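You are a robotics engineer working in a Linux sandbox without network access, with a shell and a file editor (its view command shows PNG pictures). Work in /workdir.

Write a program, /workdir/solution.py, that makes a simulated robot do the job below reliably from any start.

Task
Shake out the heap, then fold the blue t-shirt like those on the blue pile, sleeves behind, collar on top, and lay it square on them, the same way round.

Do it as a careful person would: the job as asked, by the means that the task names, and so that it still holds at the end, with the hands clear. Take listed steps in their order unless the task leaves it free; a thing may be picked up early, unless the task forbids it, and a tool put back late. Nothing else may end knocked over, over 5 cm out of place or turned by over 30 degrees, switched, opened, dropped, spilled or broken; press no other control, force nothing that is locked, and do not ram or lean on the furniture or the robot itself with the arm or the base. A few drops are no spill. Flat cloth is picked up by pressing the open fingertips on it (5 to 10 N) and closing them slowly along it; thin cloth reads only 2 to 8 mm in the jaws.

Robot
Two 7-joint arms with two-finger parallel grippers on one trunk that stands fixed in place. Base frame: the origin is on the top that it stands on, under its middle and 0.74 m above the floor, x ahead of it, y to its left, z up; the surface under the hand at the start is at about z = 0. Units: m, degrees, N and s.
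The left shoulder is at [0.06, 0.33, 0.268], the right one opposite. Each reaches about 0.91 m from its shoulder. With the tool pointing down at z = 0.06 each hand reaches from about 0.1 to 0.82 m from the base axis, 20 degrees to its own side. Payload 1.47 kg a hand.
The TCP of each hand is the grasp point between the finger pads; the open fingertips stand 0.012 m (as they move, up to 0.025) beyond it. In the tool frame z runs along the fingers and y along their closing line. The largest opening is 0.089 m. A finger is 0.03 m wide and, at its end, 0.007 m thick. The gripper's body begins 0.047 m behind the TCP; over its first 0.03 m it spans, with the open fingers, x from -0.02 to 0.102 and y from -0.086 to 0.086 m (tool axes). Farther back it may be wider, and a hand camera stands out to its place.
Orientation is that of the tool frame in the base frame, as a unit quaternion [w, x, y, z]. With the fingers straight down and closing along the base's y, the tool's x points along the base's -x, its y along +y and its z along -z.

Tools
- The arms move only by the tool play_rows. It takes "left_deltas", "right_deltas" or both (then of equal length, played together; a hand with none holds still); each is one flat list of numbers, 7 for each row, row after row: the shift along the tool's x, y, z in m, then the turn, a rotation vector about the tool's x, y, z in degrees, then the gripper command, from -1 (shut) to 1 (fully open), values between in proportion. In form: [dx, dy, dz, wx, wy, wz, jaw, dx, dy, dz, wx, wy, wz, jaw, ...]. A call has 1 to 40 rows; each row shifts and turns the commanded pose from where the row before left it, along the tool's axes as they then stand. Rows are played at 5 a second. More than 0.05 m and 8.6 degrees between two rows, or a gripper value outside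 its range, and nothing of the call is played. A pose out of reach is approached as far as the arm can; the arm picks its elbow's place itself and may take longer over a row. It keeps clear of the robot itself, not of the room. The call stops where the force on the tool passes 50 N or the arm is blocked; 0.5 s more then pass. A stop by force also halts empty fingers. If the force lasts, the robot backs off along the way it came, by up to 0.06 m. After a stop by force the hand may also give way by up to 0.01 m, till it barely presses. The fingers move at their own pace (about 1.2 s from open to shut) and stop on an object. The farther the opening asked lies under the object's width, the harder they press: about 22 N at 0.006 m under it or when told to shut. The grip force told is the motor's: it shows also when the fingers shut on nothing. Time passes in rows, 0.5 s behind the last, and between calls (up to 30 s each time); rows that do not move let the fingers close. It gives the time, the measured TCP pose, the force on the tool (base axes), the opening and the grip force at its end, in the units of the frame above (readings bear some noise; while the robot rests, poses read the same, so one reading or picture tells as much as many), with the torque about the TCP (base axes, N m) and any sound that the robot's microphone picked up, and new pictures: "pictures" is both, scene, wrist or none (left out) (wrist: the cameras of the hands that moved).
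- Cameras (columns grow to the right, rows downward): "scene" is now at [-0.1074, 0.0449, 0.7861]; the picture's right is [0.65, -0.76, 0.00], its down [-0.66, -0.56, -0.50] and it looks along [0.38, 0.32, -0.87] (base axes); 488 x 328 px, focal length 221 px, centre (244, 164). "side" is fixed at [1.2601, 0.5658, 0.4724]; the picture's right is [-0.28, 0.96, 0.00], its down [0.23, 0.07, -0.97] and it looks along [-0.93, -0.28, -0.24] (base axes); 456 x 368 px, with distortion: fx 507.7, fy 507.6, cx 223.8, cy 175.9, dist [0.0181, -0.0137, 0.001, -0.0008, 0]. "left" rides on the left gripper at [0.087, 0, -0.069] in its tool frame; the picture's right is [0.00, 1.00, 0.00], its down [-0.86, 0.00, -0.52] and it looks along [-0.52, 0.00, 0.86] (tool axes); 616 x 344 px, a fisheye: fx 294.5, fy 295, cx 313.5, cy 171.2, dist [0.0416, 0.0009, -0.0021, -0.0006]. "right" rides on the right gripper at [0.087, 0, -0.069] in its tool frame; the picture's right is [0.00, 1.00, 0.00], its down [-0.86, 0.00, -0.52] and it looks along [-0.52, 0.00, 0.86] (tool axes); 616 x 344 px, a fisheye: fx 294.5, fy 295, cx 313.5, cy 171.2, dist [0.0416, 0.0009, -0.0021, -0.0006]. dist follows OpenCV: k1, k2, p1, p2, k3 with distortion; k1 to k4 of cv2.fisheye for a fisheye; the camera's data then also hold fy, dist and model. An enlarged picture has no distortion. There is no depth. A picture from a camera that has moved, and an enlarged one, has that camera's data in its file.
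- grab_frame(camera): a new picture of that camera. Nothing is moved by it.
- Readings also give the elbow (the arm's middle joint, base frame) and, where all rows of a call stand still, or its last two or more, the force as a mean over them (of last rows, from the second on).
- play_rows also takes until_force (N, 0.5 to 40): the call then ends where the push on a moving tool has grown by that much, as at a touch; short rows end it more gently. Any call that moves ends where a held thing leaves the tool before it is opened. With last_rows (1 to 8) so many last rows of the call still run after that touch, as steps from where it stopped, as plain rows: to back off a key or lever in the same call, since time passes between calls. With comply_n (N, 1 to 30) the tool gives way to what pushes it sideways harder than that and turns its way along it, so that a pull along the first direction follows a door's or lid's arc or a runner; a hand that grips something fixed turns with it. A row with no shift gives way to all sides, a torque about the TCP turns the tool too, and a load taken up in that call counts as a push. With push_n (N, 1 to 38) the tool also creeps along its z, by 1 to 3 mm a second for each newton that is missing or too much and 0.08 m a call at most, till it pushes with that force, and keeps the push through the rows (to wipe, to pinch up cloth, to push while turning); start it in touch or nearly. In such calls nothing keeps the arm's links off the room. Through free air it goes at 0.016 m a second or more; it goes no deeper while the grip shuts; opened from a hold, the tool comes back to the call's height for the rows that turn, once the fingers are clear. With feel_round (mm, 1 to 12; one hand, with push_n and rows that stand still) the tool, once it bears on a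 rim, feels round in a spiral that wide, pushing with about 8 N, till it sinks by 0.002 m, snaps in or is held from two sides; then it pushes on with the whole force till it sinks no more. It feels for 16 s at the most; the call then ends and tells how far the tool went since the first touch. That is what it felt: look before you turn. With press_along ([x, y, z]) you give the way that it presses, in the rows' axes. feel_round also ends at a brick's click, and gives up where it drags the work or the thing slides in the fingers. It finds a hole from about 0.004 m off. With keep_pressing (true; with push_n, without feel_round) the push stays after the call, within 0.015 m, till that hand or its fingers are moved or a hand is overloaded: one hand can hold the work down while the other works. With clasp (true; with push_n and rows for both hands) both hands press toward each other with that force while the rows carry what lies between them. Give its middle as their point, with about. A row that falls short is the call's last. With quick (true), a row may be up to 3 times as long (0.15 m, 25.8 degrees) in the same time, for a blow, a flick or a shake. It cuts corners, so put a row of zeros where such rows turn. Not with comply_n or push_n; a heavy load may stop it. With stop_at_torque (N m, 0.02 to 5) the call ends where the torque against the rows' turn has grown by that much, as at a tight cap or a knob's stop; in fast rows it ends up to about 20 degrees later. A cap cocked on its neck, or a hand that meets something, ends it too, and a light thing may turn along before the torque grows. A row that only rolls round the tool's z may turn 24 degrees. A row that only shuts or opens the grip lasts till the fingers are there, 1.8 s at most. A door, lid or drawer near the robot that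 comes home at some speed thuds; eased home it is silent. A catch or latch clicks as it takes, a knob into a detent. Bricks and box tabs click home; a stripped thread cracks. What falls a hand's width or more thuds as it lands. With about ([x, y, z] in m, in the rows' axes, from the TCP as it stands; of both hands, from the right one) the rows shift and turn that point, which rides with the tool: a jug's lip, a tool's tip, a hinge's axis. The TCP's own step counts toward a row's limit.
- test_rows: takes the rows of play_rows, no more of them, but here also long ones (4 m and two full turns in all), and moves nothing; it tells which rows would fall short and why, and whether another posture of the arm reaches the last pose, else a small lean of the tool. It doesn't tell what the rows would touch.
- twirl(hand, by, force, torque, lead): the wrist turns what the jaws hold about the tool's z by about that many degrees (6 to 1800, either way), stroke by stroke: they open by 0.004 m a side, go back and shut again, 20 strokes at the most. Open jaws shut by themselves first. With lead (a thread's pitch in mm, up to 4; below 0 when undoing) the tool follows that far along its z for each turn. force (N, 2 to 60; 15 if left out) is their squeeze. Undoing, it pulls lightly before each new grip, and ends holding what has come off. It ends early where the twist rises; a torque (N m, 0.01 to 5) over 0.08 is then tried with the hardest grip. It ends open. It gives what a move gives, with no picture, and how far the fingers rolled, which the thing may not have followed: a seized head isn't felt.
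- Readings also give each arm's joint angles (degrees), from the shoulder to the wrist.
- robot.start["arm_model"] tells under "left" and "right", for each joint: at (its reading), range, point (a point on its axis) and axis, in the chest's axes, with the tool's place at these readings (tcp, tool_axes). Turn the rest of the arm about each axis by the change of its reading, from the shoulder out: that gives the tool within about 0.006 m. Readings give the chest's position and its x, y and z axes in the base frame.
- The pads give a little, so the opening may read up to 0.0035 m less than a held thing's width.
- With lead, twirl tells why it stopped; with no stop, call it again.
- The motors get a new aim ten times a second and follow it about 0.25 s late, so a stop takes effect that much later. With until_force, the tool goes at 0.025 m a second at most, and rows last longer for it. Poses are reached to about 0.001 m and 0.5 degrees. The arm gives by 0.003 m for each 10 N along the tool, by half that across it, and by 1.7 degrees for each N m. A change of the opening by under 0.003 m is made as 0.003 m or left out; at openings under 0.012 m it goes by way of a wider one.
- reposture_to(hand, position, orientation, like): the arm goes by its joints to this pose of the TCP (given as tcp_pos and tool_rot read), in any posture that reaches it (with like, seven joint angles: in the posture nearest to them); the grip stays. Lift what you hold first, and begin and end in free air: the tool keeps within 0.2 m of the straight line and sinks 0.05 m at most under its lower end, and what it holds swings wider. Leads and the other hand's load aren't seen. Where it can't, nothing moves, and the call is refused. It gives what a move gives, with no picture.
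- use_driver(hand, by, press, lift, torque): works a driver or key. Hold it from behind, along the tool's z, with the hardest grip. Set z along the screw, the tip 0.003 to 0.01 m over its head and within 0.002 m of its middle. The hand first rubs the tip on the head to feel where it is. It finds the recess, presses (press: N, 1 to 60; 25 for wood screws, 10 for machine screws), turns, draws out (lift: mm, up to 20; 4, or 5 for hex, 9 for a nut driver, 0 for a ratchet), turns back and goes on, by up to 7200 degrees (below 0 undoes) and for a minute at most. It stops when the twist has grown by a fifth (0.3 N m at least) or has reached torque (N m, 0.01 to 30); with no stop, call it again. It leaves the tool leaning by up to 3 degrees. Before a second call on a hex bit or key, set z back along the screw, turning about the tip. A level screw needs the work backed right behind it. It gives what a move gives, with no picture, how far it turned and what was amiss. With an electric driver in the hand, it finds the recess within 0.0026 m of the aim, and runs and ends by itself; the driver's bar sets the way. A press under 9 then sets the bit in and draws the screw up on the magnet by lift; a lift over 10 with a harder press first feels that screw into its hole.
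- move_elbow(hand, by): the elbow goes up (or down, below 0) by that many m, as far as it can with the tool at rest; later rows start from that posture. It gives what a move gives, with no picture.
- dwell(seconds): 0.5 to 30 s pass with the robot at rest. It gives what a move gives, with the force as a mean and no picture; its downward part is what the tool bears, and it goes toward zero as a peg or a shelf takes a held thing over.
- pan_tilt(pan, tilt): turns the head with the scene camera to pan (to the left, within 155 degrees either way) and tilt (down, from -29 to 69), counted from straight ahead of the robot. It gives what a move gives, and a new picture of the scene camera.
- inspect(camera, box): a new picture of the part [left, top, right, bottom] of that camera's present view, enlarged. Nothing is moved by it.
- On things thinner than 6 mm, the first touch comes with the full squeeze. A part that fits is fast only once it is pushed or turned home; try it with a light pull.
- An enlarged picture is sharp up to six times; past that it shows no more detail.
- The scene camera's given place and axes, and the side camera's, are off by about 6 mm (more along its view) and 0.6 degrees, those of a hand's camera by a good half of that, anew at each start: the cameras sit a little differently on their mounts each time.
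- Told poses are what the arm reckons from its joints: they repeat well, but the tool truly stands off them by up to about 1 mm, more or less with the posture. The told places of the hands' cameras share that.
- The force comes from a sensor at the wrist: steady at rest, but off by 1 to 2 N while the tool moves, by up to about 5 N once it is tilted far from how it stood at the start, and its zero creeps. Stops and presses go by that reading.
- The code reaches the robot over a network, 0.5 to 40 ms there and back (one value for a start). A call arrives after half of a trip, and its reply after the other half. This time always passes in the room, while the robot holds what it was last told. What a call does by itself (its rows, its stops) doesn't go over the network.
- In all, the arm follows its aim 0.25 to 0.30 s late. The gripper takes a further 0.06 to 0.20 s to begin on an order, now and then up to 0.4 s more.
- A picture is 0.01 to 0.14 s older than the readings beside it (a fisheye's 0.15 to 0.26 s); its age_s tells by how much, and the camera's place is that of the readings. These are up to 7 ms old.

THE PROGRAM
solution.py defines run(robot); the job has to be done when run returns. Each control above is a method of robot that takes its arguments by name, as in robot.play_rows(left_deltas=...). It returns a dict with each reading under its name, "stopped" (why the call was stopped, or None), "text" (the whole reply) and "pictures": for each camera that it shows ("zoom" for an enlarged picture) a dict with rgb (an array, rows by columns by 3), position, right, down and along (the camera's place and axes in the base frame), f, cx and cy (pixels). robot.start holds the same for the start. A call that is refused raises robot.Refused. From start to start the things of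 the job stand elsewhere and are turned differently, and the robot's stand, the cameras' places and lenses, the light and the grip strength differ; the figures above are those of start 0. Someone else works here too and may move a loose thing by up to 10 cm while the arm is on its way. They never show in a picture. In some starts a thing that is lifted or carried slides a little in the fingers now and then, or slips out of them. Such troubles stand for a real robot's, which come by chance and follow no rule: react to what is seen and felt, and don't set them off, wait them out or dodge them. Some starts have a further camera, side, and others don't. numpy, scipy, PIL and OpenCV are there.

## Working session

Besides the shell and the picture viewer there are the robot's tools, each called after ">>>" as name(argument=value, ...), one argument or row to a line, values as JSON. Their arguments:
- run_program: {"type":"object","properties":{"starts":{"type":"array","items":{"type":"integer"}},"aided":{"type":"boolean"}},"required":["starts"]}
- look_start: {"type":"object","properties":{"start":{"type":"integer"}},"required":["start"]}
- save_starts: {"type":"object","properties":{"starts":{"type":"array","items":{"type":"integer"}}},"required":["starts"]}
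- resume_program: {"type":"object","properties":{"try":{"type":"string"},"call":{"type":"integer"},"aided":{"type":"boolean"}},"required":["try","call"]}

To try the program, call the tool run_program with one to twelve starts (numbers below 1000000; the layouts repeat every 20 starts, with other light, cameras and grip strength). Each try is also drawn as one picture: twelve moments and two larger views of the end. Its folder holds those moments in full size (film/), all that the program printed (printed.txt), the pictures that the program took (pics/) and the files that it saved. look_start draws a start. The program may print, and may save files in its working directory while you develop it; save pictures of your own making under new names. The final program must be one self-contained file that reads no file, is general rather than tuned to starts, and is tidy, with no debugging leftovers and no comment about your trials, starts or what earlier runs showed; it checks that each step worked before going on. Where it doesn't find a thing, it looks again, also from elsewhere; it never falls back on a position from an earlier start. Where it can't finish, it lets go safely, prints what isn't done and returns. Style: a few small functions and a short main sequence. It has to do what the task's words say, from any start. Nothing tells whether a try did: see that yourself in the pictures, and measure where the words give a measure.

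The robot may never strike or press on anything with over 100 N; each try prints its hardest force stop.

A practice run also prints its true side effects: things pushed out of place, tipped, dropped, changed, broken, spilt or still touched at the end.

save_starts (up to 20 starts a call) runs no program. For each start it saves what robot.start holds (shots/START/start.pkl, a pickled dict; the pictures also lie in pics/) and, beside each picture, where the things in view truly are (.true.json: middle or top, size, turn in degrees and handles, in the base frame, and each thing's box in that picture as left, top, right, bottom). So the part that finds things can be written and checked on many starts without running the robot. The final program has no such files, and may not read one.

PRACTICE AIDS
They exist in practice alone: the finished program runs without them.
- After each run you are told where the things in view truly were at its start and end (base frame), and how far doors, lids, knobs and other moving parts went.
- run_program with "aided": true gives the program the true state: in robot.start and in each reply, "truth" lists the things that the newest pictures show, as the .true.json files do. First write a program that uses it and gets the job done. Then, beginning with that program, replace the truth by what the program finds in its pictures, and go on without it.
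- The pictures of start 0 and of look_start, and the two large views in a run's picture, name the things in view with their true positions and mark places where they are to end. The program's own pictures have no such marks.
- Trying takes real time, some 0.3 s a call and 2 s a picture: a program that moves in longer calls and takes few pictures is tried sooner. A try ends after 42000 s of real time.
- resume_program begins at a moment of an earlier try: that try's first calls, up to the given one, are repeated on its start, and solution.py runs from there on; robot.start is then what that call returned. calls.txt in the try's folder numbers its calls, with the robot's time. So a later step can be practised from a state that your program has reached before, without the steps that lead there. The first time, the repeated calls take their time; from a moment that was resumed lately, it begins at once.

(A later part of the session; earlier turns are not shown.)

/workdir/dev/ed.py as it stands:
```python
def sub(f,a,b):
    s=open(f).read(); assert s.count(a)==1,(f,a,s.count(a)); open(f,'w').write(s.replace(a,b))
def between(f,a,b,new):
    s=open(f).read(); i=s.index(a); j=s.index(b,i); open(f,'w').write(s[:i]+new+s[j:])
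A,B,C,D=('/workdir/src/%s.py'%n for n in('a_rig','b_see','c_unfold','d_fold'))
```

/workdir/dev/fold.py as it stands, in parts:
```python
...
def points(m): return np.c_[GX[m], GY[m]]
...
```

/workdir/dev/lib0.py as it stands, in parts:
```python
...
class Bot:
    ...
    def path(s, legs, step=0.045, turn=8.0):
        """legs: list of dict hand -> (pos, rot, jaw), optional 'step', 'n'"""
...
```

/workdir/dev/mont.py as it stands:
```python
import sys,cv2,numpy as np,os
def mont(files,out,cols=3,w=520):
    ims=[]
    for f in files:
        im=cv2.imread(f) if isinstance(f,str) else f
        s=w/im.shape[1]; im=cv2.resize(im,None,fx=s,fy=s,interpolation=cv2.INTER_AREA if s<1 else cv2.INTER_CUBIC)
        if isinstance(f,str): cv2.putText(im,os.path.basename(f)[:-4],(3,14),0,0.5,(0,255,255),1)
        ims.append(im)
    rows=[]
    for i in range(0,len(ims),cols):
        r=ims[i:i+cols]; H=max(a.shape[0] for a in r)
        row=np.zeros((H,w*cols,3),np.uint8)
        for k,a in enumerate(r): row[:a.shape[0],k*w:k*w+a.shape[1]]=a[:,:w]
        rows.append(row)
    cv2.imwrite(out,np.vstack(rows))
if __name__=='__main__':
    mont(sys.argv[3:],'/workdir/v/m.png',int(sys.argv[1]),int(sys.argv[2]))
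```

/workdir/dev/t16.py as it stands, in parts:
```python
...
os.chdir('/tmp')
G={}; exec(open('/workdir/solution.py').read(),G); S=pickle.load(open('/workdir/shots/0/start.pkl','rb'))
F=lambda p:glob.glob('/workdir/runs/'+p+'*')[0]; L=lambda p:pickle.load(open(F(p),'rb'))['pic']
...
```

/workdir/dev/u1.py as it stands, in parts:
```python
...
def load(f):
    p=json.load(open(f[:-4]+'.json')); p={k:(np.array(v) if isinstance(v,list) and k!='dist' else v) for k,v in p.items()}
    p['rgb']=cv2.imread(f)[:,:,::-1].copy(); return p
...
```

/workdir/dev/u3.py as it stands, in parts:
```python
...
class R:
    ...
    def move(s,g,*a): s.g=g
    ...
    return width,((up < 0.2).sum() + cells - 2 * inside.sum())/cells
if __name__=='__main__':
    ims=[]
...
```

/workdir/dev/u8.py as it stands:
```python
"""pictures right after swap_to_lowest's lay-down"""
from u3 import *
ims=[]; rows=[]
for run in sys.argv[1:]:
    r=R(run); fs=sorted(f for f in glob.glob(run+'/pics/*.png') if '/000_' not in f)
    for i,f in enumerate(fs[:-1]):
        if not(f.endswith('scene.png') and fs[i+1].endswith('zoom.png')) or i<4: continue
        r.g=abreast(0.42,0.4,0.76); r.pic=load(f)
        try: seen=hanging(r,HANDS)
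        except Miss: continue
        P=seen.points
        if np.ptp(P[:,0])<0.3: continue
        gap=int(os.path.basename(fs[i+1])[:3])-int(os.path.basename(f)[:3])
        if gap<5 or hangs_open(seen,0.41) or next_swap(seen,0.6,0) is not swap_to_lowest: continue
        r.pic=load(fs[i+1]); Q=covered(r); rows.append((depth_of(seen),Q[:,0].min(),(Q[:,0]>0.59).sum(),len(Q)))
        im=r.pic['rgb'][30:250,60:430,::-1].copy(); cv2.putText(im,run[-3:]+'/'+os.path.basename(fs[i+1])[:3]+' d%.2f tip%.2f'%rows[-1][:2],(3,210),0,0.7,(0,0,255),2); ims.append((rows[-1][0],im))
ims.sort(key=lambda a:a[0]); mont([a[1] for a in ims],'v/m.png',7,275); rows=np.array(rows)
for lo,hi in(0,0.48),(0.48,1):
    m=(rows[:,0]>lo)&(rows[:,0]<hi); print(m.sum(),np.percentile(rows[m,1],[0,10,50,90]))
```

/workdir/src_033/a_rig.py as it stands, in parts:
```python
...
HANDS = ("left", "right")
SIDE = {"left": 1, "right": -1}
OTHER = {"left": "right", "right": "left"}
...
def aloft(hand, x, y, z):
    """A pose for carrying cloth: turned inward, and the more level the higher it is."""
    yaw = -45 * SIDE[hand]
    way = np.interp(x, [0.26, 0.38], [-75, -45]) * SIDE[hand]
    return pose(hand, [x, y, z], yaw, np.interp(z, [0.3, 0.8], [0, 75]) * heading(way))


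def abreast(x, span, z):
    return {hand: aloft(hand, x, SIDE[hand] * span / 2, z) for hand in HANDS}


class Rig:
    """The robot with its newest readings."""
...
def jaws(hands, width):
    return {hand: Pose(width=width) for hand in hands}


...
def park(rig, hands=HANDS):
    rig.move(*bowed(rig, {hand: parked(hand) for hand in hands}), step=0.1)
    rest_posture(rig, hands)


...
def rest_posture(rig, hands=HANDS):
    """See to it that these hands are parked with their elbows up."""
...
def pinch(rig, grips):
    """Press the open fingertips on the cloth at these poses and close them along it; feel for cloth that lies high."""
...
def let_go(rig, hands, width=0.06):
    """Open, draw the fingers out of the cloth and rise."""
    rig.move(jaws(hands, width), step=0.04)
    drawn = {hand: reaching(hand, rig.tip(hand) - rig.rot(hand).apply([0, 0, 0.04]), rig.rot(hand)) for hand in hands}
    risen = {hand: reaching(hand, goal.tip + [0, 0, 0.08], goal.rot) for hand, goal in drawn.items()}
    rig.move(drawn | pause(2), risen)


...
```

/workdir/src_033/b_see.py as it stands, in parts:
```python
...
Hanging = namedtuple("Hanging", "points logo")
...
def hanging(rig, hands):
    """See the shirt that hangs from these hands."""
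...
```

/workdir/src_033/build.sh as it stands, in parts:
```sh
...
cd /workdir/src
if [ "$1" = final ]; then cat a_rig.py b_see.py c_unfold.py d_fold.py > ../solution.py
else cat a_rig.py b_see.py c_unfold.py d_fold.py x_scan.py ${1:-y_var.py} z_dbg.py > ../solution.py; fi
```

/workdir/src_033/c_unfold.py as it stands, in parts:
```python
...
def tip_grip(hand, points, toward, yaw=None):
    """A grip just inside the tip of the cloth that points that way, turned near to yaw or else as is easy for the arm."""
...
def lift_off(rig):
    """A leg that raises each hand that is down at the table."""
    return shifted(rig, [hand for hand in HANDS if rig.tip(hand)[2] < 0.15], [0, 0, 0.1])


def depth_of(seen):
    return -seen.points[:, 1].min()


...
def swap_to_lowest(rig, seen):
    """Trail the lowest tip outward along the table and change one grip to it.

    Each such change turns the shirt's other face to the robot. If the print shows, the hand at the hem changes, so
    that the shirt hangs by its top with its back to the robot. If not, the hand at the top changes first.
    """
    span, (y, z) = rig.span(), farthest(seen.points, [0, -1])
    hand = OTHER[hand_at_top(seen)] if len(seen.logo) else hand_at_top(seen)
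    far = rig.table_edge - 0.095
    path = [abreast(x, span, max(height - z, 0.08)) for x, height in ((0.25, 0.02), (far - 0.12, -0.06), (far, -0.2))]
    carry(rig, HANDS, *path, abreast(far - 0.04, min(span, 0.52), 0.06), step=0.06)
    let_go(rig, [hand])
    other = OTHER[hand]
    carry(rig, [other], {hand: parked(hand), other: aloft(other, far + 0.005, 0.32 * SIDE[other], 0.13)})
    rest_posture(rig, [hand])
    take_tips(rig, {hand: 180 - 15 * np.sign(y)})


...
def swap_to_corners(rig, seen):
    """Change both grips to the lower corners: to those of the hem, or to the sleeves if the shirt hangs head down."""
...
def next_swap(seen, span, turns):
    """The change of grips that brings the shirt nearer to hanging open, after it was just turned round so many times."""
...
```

```bash
cd /workdir; grep -B2 -A3 "upper arm" runs/007_start{0,1,10,2}/log.txt | cut -c1-230 | head -30; python - <<'EOF'
import json,glob,pickle,numpy as np
for s in (0,1,2,3):
    for cam in('scene','side'):
        try: T=json.load(open(f'shots/{s}/pics/000_{cam}.true.json'))['things']
        except Exception: continue
        print(s,cam,[(t['name'],t.get('centre'),t.get('size')) for t in T if 'shirt' not in t['name'] and 'shorts' not in t['name']])
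E=[]
for f in glob.glob('runs/0[23][0-9]_*/s*.pkl'):
    if int(f[5:8])<24: continue
    try: L=pickle.load(open(f,'rb'))['last']
    except Exception: continue
    for h in('left','right'): E.append((L[h+'_elbow'][0],h,L[h+'_elbow'],L[h+'_tcp_pos'],np.round(L[h+'_joint angles']).tolist(),f))
E.sort()
for e in E[:8]: print(e[1:])
EOF
python - <<'EOF'
import sys; sys.path.insert(0,'/workdir/dev')
from mont import mont
import cv2,glob
fs=sorted(glob.glob('/workdir/runs/033_*/pics/000_side.png'))
ims=[]
for f in fs:
    im=cv2.imread(f); cv2.putText(im,f.split('start')[1][:3],(3,25),0,0.9,(0,0,255),2); ims.append(im)
mont(ims[:6],'/workdir/v/m.png',3,600)
EOF
```

```text
runs/007_start0/log.txt-   snap 7 spread own [[0.435, 0.299, 0.283], [0.449, -0.179, 0.25], [0.413, -0.285, 0.704], [0.429, 0.271, 0.728]] neck [0.408, -0.019, 0.577] open 0.13 top 0.747
runs/007_start0/log.txt-flap 0.448 -0.088
runs/007_start0/log.txt:   stopped: stopped in row 5 (right hand): the arm was blocked (upper arm on something outside); the commanded pose is now the measu
runs/007_start0/log.txt:ABORT stopped in row 5 (right hand): the arm was blocked (upper arm on something outside); the commanded pose is now the measured one
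runs/007_start0/log.txt-[abort] t=59.2 wall=1349 
runs/007_start0/log.txt-    left p=[0.285, 0.3014, 0.3995] w=0.0064 F=[0.0, -0.4, -1.7] q=[14, -66, -12, 141, 5, 84, -38] 
runs/007_start0/log.txt-    right p=[0.2831, -0.2994, 0.4015] w=0.0048 F=[0.2, 0.7, -0.3] q=[-21, -62, 1, 139, 25, 92, -62]
--
runs/007_start1/log.txt-   snap 7 spread own [[0.439, 0.233, 0.284], [0.426, -0.249, 0.297], [0.402, -0.289, 0.697], [0.42, 0.263, 0.734]] neck [0.409, -0.039, 0.576] open 0.13 top 0.756
runs/007_start1/log.txt-flap 0.424 0.12
runs/007_start1/log.txt:   stopped: stopped in row 4 (right hand): the arm was blocked (upper arm on something outside); the commanded pose is now the measu
runs/007_start1/log.txt:ABORT stopped in row 4 (right hand): the arm was blocked (upper arm on something outside); the commanded pose is now the measured one
runs/007_start1/log.txt-[abort] t=60.7 wall=1508 
runs/007_start1/log.txt-    left p=[0.2832, 0.2944, 0.392] w=0.0059 F=[-0.6, -0.3, 0.1] q=[10, -66, -9, 142, 7, 83, -39] 
runs/007_start1/log.txt-    right p=[0.2841, -0.2949, 0.3902] w=0.0068 F=[0.4, 0.6, -0.5] q=[-18, -64, 2, 141, 24, 90, -60]
--
runs/007_start10/log.txt-   snap 7 spread own [[0.428, 0.285, 0.292], [0.447, -0.182, 0.259], [0.405, -0.29, 0.695], [0.427, 0.256, 0.719]] neck [0.413, -0.041, 0.572] open 0.12 top 0.747
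runs/007_start10/log.txt-flap 0.436 -0.144
runs/007_start10/log.txt:   stopped: stopped in row 5 (right hand): the arm was blocked (upper arm on something outside); the commanded pose is now the measu
runs/007_start10/log.txt:ABORT stopped in row 5 (right hand): the arm was blocked (upper arm on something outside); the commanded pose is now the measured one
runs/007_start10/log.txt-[abort] t=61.5 wall=1483 
runs/007_start10/log.txt-    left p=[0.2812, 0.3013, 0.4314] w=0.0073 F=[-9.0, 2.7, 13.6] q=[9, -66, -10, 137, 8, 84, -40] 
runs/007_start10/log.txt-    right p=[0.284, -0.298, 0.4151] w=0.0067 F=[-1.2, 0.6, -0.9] q=[-21, -62, 1, 137, 25, 92, -61]
--
runs/007_start2/log.txt-   snap 15 spread own [[0.438, -0.149, 0.265], [0.439, 0.294, 0.314], [0.427, 0.263, 0.723], [0.402, -0.303, 0.688]] neck [0.43, -0.018, 0.552] open 0.11 top 0.746
runs/007_start2/log.txt-flap 0.436 -0.088
runs/007_start2/log.txt:   stopped: stopped in row 5 (right hand): the arm was blocked (upper arm on something outside); the commanded pose is now the measu
runs/007_start2/log.txt:ABORT stopped in row 5 (right hand): the arm was blocked (upper arm on something outside); the commanded pose is now the measured one
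runs/007_start2/log.txt-[abort] t=111.8 wall=2631 
runs/007_start2/log.txt-    left p=[0.2835, 0.2967, 0.3863] w=0.0064 F=[0.5, -1.3, -1.2] q=[-9, -64, -2, 142, 17, 87, -53] 
0 scene []
0 side []
1 scene []
1 side []
2 scene []
2 side []
3 scene []
3 side []
('left', [-0.136, 0.4088, 0.4772], [0.3628, 0.4807, 0.3526], [14.0, -54.0, -31.0, 138.0, -22.0, 69.0, -6.0], 'runs/024_start17/s029_scan.pkl')
('left', [-0.1359, 0.3941, 0.4831], [0.3623, 0.4801, 0.3531], [11.0, -52.0, -29.0, 139.0, -20.0, 68.0, -8.0], 'runs/024_start17/s028_scan.pkl')
('left', [-0.135, 0.3621, 0.49], [0.3562, 0.477, 0.3525], [3.0, -51.0, -24.0, 140.0, -14.0, 67.0, -13.0], 'runs/024_start6/s027_scan.pkl')
('left', [-0.1349, 0.3559, 0.492], [0.356, 0.4765, 0.3532], [2.0, -50.0, -23.0, 140.0, -13.0, 67.0, -14.0], 'runs/024_start6/s026_scan.pkl')
('left', [-0.1349, 0.3957, 0.4831], [0.3631, 0.4802, 0.3524], [12.0, -52.0, -30.0, 139.0, -20.0, 68.0, -8.0], 'runs/024_start17/s030_scan.pkl')
('left', [-0.1337, 0.3549, 0.4929], [0.3567, 0.4776, 0.3531], [1.0, -50.0, -23.0, 140.0, -12.0, 67.0, -15.0], 'runs/024_start6/s028_scan.pkl')
('left', [-0.133, 0.4041, 0.4819], [0.3614, 0.5041, 0.3528], [13.0, -52.0, -33.0, 137.0, -22.0, 68.0, -10.0], 'runs/029_start427/s035_scan.pkl')
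('right', [-0.131, -0.3261, 0.496], [0.2794, -0.3998, 0.1656], [-5.0, -50.0, -13.0, 166.0, -11.0, 64.0, -7.0], 'runs/030_start441/s021_find.pkl')
```

View /workdir/v/m.png

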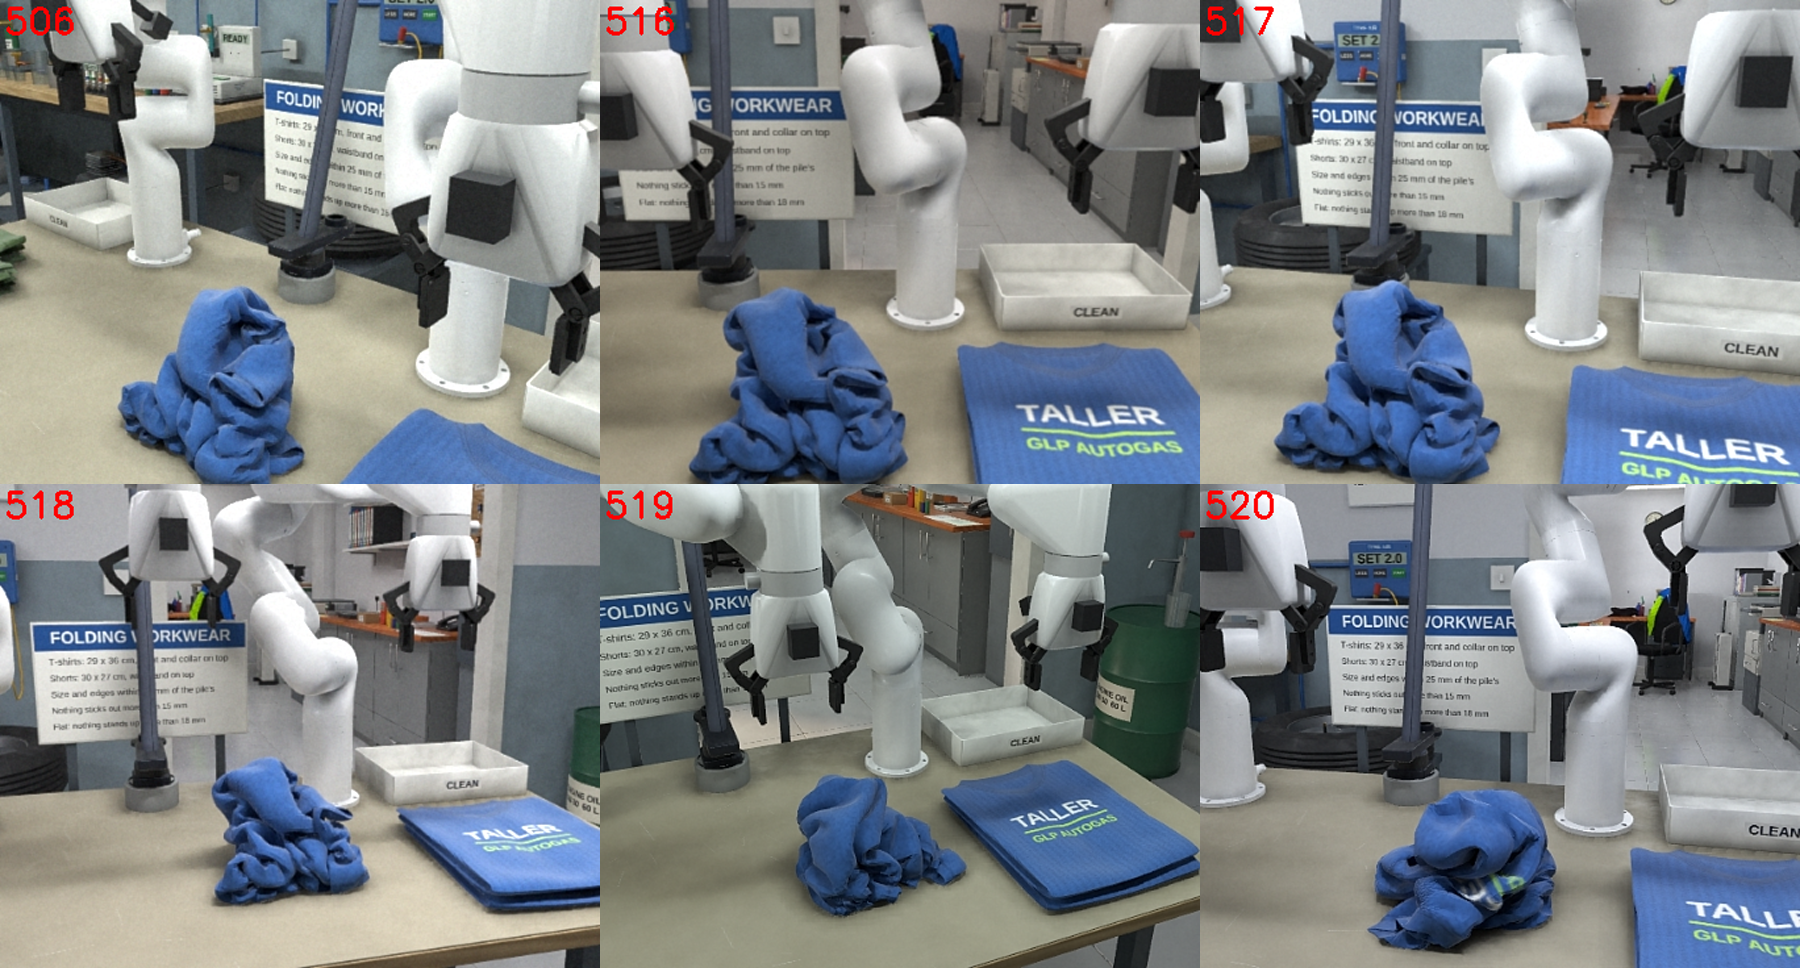

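```bash
cd /workdir; cat > dev/u11.py <<'EOF'
"""kinematic sweep: how far back the upper arms lean in each move"""
import sys,pickle,io,contextlib,numpy as np
sys.path.insert(0,'/workdir/dev'); import mock,kin
SRC=sys.argv[1] if len(sys.argv)>1 else 'src'
for n in ('a_rig','b_see','c_unfold','d_fold'): exec(open(f'/workdir/{SRC}/{n}.py').read())
S=pickle.load(open('/workdir/shots/0/start.pkl','rb'))
class Stop(Exception): pass
class M(mock.Mock):
    def ik(s,h,p,R,q0):
        q,e=super().ik(h,p,R,q0); s.log.append((h,q.copy(),kin.fk(h,q,True)[2][3],p.copy(),e,abs(q-q0).max())); return q,e
def fresh():
    m=M(S,None); m.log=[]; rig=Rig(m); rig.table_edge=0.6; rest_posture(rig); return m,rig
def report(name,m):
    o=name
    for h in HANDS:
        L=[l for l in m.log if l[0]==h]
        if not L: continue
        i=int(np.argmin([l[2][0] for l in L])); l=L[i]
        o+=' | %s row %2d elbow %s J2 %.0f tcp %s J3max %.0f dq %.0f e %.3f'%(h[0],i+1,l[2].round(2),min(x[1][1] for x in L),l[3].round(2),max(abs(x[1][2]) for x in L),max(x[5] for x in L),max(x[4] for x in L))
    print(o,flush=True)
def held(span):
    m,rig=fresh()
    with contextlib.redirect_stdout(io.StringIO()): rig.move(jaws(HANDS,0)); rig.move(abreast(0.42,0.5,0.76),abreast(0.42,span,0.76))
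    m.log=[]; return m,rig
def take_tips(*a,**k): raise Stop
def lying(rig,*a): return np.array([[0.5,0]])
def tryit(name,m,f):
    with contextlib.redirect_stdout(io.StringIO()):
        try: f()
        except Stop: pass
    report(name,m)
def low(a):
    span,depth=a; m,rig=held(span); seen=Hanging(np.array([[0,-depth],[0.1,0.18-depth]]),np.zeros((0,2)))
    tryit('lowest  %.2f %.2f'%a,m,lambda:swap_to_lowest(rig,seen))
def cor(a):
    span,depth=a; m,rig=held(span); seen=Hanging(np.array([[-0.2,-depth],[0.2,-depth]]),np.zeros((0,2)))
    tryit('corners %.2f %.2f'%a,m,lambda:swap_to_corners(rig,seen))
if __name__=='__main__':
    from multiprocessing import Pool
    with Pool(4) as p:
        p.map(low,[(0.78,0.3),(0.72,0.25),(0.72,0.33),(0.72,0.42),(0.66,0.35),(0.66,0.44),(0.6,0.35),(0.6,0.5),(0.52,0.4),(0.52,0.55),(0.42,0.4),(0.42,0.65)],1)
        p.map(cor,[(0.72,0.42),(0.66,0.44),(0.66,0.54),(0.6,0.45),(0.6,0.58),(0.52,0.55),(0.52,0.66),(0.42,0.66)],1)
EOF
nproc; time OMP_NUM_THREADS=1 python dev/u11.py | sort; python - <<'EOF'
import sys; sys.path.insert(0,'dev'); sys.argv=['x']
from u3 import *
r=R('runs/033_start521'); r.g=abreast(0.42,0.4,0.76); r.pic=load('runs/033_start521/pics/211_scene.png'); s=hanging(r,HANDS); print(depth_of(s),s.points.min(0),s.points.max(0),next_swap(s,0.7,0).__name__)
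EOF
```

```text
2
corners 0.42 0.66 | l row 26 elbow [-0.07  0.39  0.53] J2 -38 tcp [0.25 0.21 0.35] J3max 3 dq 18 e 0.000 | r row 26 elbow [-0.07 -0.39  0.53] J2 -38 tcp [ 0.25 -0.21  0.35] J3max 3 dq 18 e 0.000
corners 0.52 0.55 | l row 25 elbow [-0.05  0.36  0.54] J2 -33 tcp [0.25 0.25 0.29] J3max 2 dq 14 e 0.000 | r row 25 elbow [-0.05 -0.36  0.54] J2 -33 tcp [ 0.25 -0.25  0.29] J3max 2 dq 14 e 0.000
corners 0.52 0.66 | l row 26 elbow [-0.08  0.38  0.52] J2 -41 tcp [0.25 0.25 0.35] J3max 3 dq 19 e 0.000 | r row 26 elbow [-0.08 -0.38  0.52] J2 -41 tcp [ 0.25 -0.25  0.35] J3max 3 dq 19 e 0.000
corners 0.60 0.45 | l row 23 elbow [-0.06  0.34  0.54] J2 -35 tcp [0.25 0.3  0.3 ] J3max 2 dq 16 e 0.000 | r row 23 elbow [-0.06 -0.34  0.54] J2 -35 tcp [ 0.25 -0.3   0.3 ] J3max 2 dq 16 e 0.000
corners 0.60 0.58 | l row 25 elbow [-0.06  0.35  0.54] J2 -35 tcp [0.25 0.28 0.33] J3max 2 dq 16 e 0.000 | r row 25 elbow [-0.06 -0.35  0.54] J2 -35 tcp [ 0.25 -0.28  0.33] J3max 2 dq 16 e 0.000
corners 0.66 0.44 | l row 24 elbow [-0.07  0.33  0.54] J2 -35 tcp [0.25 0.33 0.29] J3max 2 dq 16 e 0.000 | r row 24 elbow [-0.07 -0.33  0.54] J2 -35 tcp [ 0.25 -0.33  0.29] J3max 2 dq 16 e 0.000
corners 0.66 0.54 | l row 25 elbow [-0.06  0.34  0.54] J2 -35 tcp [0.25 0.3  0.29] J3max 2 dq 16 e 0.000 | r row 25 elbow [-0.06 -0.34  0.54] J2 -35 tcp [ 0.25 -0.3   0.29] J3max 2 dq 16 e 0.000
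corners 0.72 0.42 | l row 23 elbow [-0.06  0.32  0.54] J2 -35 tcp [0.25 0.36 0.27] J3max 1 dq 12 e 0.000 | r row 23 elbow [-0.06 -0.32  0.54] J2 -35 tcp [ 0.25 -0.36  0.27] J3max 1 dq 12 e 0.000
lowest  0.42 0.40 | l row  7 elbow [-0.14  0.35  0.49] J2 -53 tcp [0.25 0.22 0.44] J3max 2 dq 14 e 0.000 | r row  7 elbow [-0.14 -0.35  0.49] J2 -53 tcp [ 0.25 -0.22  0.44] J3max 2 dq 9 e 0.000
lowest  0.42 0.65 | l row  7 elbow [-0.08  0.28  0.53] J2 -40 tcp [0.37 0.22 0.61] J3max 5 dq 19 e 0.000 | r row  7 elbow [-0.08 -0.28  0.53] J2 -40 tcp [ 0.37 -0.22  0.61] J3max 5 dq 19 e 0.000
lowest  0.52 0.40 | l row  7 elbow [-0.14  0.28  0.48] J2 -53 tcp [0.25 0.27 0.44] J3max 2 dq 14 e 0.000 | r row  7 elbow [-0.14 -0.28  0.48] J2 -53 tcp [ 0.25 -0.27  0.44] J3max 2 dq 10 e 0.000
lowest  0.52 0.55 | l row  8 elbow [-0.08  0.3   0.53] J2 -40 tcp [0.38 0.27 0.51] J3max 4 dq 16 e 0.000 | r row  8 elbow [-0.08 -0.3   0.53] J2 -40 tcp [ 0.38 -0.27  0.51] J3max 4 dq 16 e 0.000
lowest  0.60 0.35 | l row  8 elbow [-0.15  0.28  0.48] J2 -56 tcp [0.25 0.3  0.39] J3max 2 dq 10 e 0.000 | r row  8 elbow [-0.15 -0.28  0.48] J2 -56 tcp [ 0.25 -0.3   0.39] J3max 2 dq 10 e 0.000
lowest  0.60 0.50 | l row  7 elbow [-0.07  0.27  0.53] J2 -41 tcp [0.33 0.31 0.49] J3max 3 dq 14 e 0.000 | r row  7 elbow [-0.07 -0.27  0.53] J2 -41 tcp [ 0.33 -0.31  0.49] J3max 3 dq 14 e 0.000
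lowest  0.66 0.35 | l row  8 elbow [-0.13  0.25  0.48] J2 -54 tcp [0.25 0.33 0.39] J3max 2 dq 10 e 0.000 | r row  8 elbow [-0.13 -0.25  0.48] J2 -54 tcp [ 0.25 -0.33  0.39] J3max 2 dq 10 e 0.000
lowest  0.66 0.44 | l row  7 elbow [-0.08  0.25  0.52] J2 -45 tcp [0.29 0.34 0.46] J3max 3 dq 14 e 0.000 | r row  7 elbow [-0.08 -0.25  0.52] J2 -45 tcp [ 0.29 -0.34  0.46] J3max 3 dq 13 e 0.000
lowest  0.72 0.25 | l row  9 elbow [-0.16  0.28  0.46] J2 -60 tcp [0.25 0.36 0.29] J3max 2 dq 14 e 0.000 | r row  9 elbow [-0.16 -0.28  0.46] J2 -60 tcp [ 0.25 -0.36  0.29] J3max 2 dq 11 e 0.000
lowest  0.72 0.33 | l row  8 elbow [-0.13  0.24  0.48] J2 -54 tcp [0.25 0.36 0.37] J3max 2 dq 14 e 0.000 | r row  8 elbow [-0.13 -0.24  0.48] J2 -54 tcp [ 0.25 -0.36  0.37] J3max 2 dq 9 e 0.000
lowest  0.72 0.42 | l row  8 elbow [-0.07  0.24  0.52] J2 -44 tcp [0.29 0.37 0.44] J3max 2 dq 14 e 0.000 | r row  8 elbow [-0.07 -0.24  0.52] J2 -44 tcp [ 0.29 -0.37  0.44] J3max 2 dq 12 e 0.000
lowest  0.78 0.30 | l row  8 elbow [-0.13  0.24  0.48] J2 -55 tcp [0.25 0.39 0.34] J3max 2 dq 14 e 0.000 | r row  8 elbow [-0.13 -0.24  0.48] J2 -55 tcp [ 0.25 -0.39  0.34] J3max 2 dq 10 e 0.000
0.17600000000000005 [-0.236 -0.176] [ 0.3   -0.024] swap_to_lowest
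real	0m8.565s
user	0m15.912s
sys	0m0.145s
```

```bash
cd /workdir; cat > /tmp/e2.py <<'EOF'
import sys; sys.path.insert(0,'/workdir/dev')
from ed import *
sub(C,'''    path = [abreast(x, span, max(height - z, 0.08)) for x, height in ((0.25, 0.02), (far - 0.12, -0.06), (far, -0.2))]
''','''    near = np.interp(-z, [0.3, 0.42], [0.32, 0.25])  # hands both near and low would drive the elbows back into the room
    path = [abreast(x, span, max(height - z, 0.08)) for x, height in ((near, 0.02), (far - 0.12, -0.06), (far, -0.2))]
''')
EOF
python /tmp/e2.py; cat > dev/u12.py <<'EOF'
from u11 import *
import u11
def worst(m): return min((l[2][0],l[0],round(l[1][1]),l[2].round(2).tolist(),l[3].round(2).tolist()) for l in m.log)
def tip(a):
    hand,x,y,then=a; m,rig=fresh(); o=OTHER[hand]
    with contextlib.redirect_stdout(io.StringIO()):
        if then=='spread': rig.move({o:aloft(o,0.51,0.32*SIDE[o],0.13)._replace(width=0)})
        m.log=[]; P=np.stack(np.mgrid[0:0.05:0.002,-0.05:0.05:0.002],-1).reshape(-1,2); P=P[abs(P[:,1])<=P[:,0]]+[x,y]
        try:
            pinch(rig,{hand:tip_grip(hand,P,180)})
            if then=='spread': rig.move(lift_off(rig),abreast(0.42,rig.span()-0.02,0.76))
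            elif then=='dangle': rig.move(lift_off(rig),{hand:aloft(hand,0.375,0,0.42)})
            else: let_go(rig,[hand]); park(rig,[hand])
        except Miss as e: return a,str(e)
    w=worst(m); return a,round(w[0],3),w[1:]
if __name__=='__main__':
    from multiprocessing import Pool
    with Pool(2) as p:
        p.map(low,[(s,d) for s in(0.5,0.72) for d in(0.1,0.18,0.25,0.3,0.36,0.4)],1)
        for r in p.map(tip,[('right',x,y,t) for t in('spread','dangle','park') for x in(0.16,0.19,0.225,0.26) for y in(-0.1,-0.2,-0.27,-0.33)],1):
            if isinstance(r[1],str) or r[1]<-0.11: print(r)
EOF
OMP_NUM_THREADS=1 python dev/u12.py | cut -c1-130; python - <<'EOF'
import sys; sys.path.insert(0,'/workdir/dev'); sys.argv=['x','src_033']
from u11 import *
low((0.72,0.176))
EOF
python dev/u8.py runs/033_*
```

```text
lowest  0.50 0.18 | l row  7 elbow [-0.13  0.33  0.5 ] J2 -49 tcp [0.34 0.26 0.39] J3max 2 dq 14 e 0.000 | r row  7 elbow [-0.13 -
lowest  0.50 0.10 | l row  7 elbow [-0.14  0.32  0.49] J2 -52 tcp [0.35 0.26 0.37] J3max 2 dq 14 e 0.000 | r row  7 elbow [-0.14 -
lowest  0.50 0.25 | l row  7 elbow [-0.11  0.34  0.51] J2 -46 tcp [0.34 0.25 0.4 ] J3max 2 dq 14 e 0.000 | r row  7 elbow [-0.11 -
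lowest  0.50 0.30 | l row  6 elbow [-0.11  0.33  0.51] J2 -44 tcp [0.34 0.26 0.45] J3max 2 dq 14 e 0.000 | r row  6 elbow [-0.11 -
lowest  0.50 0.36 | l row  7 elbow [-0.13  0.34  0.5 ] J2 -50 tcp [0.28 0.25 0.4 ] J3max 2 dq 14 e 0.000 | r row  7 elbow [-0.13 -
lowest  0.50 0.40 | l row  7 elbow [-0.14  0.3   0.49] J2 -52 tcp [0.26 0.26 0.44] J3max 2 dq 14 e 0.000 | r row  7 elbow [-0.14 -
lowest  0.72 0.10 | l row  9 elbow [-0.11  0.28  0.51] J2 -48 tcp [0.33 0.36 0.26] J3max 1 dq 14 e 0.000 | r row  9 elbow [-0.11 -
lowest  0.72 0.18 | l row  9 elbow [-0.11  0.29  0.51] J2 -46 tcp [0.33 0.36 0.28] J3max 1 dq 14 e 0.000 | r row  9 elbow [-0.11 -
lowest  0.72 0.25 | l row  9 elbow [-0.1   0.31  0.52] J2 -44 tcp [0.32 0.36 0.29] J3max 2 dq 14 e 0.000 | r row  9 elbow [-0.1  -
lowest  0.72 0.30 | l row  8 elbow [-0.1   0.3   0.52] J2 -43 tcp [0.32 0.36 0.34] J3max 2 dq 14 e 0.000 | r row  8 elbow [-0.1  -
lowest  0.72 0.36 | l row  7 elbow [-0.1   0.25  0.51] J2 -47 tcp [0.28 0.36 0.4 ] J3max 2 dq 14 e 0.000 | r row  7 elbow [-0.1  -
lowest  0.72 0.40 | l row  8 elbow [-0.08  0.26  0.52] J2 -45 tcp [0.3  0.37 0.42] J3max 2 dq 14 e 0.000 | r row  8 elbow [-0.08 -
(('right', 0.16, -0.1, 'spread'), np.float64(-0.138), ('right', -57, [-0.14, -0.42, 0.47], [0.33, -0.23, 0.58]))
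(('right', 0.16, -0.2, 'spread'), np.float64(-0.159), ('right', -62, [-0.16, -0.41, 0.45], [0.3, -0.26, 0.49]))
(('right', 0.16, -0.27, 'spread'), np.float64(-0.166), ('right', -62, [-0.17, -0.39, 0.45], [0.26, -0.29, 0.35]))
(('right', 0.16, -0.33, 'spread'), np.float64(-0.155), ('right', -57, [-0.15, -0.3, 0.47], [0.23, -0.34, 0.28]))
(('right', 0.19, -0.1, 'spread'), np.float64(-0.136), ('right', -57, [-0.14, -0.42, 0.47], [0.34, -0.21, 0.56]))
(('right', 0.19, -0.2, 'spread'), np.float64(-0.162), ('right', -64, [-0.16, -0.42, 0.44], [0.29, -0.25, 0.42]))
(('right', 0.19, -0.27, 'spread'), np.float64(-0.168), ('right', -61, [-0.17, -0.37, 0.46], [0.27, -0.29, 0.35]))
(('right', 0.19, -0.33, 'spread'), np.float64(-0.155), ('right', -57, [-0.16, -0.3, 0.47], [0.26, -0.34, 0.27]))
(('right', 0.225, -0.1, 'spread'), np.float64(-0.131), ('right', -55, [-0.13, -0.41, 0.48], [0.35, -0.21, 0.56]))
(('right', 0.225, -0.2, 'spread'), np.float64(-0.166), ('right', -63, [-0.17, -0.4, 0.45], [0.31, -0.25, 0.42]))
(('right', 0.225, -0.27, 'spread'), np.float64(-0.171), ('right', -62, [-0.17, -0.35, 0.45], [0.3, -0.29, 0.35]))
(('right', 0.225, -0.33, 'spread'), np.float64(-0.159), ('right', -58, [-0.16, -0.3, 0.47], [0.28, -0.34, 0.27]))
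(('right', 0.26, -0.1, 'spread'), np.float64(-0.126), ('right', -52, [-0.13, -0.41, 0.49], [0.36, -0.2, 0.56]))
(('right', 0.26, -0.2, 'spread'), np.float64(-0.163), ('right', -61, [-0.16, -0.39, 0.46], [0.33, -0.24, 0.41]))
(('right', 0.26, -0.27, 'spread'), np.float64(-0.169), ('right', -60, [-0.17, -0.35, 0.46], [0.32, -0.29, 0.34]))
(('right', 0.26, -0.33, 'spread'), np.float64(-0.155), ('right', -57, [-0.15, -0.31, 0.47], [0.31, -0.34, 0.27]))
lowest  0.72 0.18 | l row 10 elbow [-0.17  0.28  0.45] J2 -62 tcp [0.25 0.36 0.22] J3max 2 dq 14 e 0.000 | r row 10 elbow [-0.17 -0.28  0.45] J2 -62 tcp [ 0.25 -0.36  0.22] J3max 2 dq 14 e 0.000
29 [0.25   0.258  0.268  0.2892]
16 [0.136 0.138 0.277 0.301]
```

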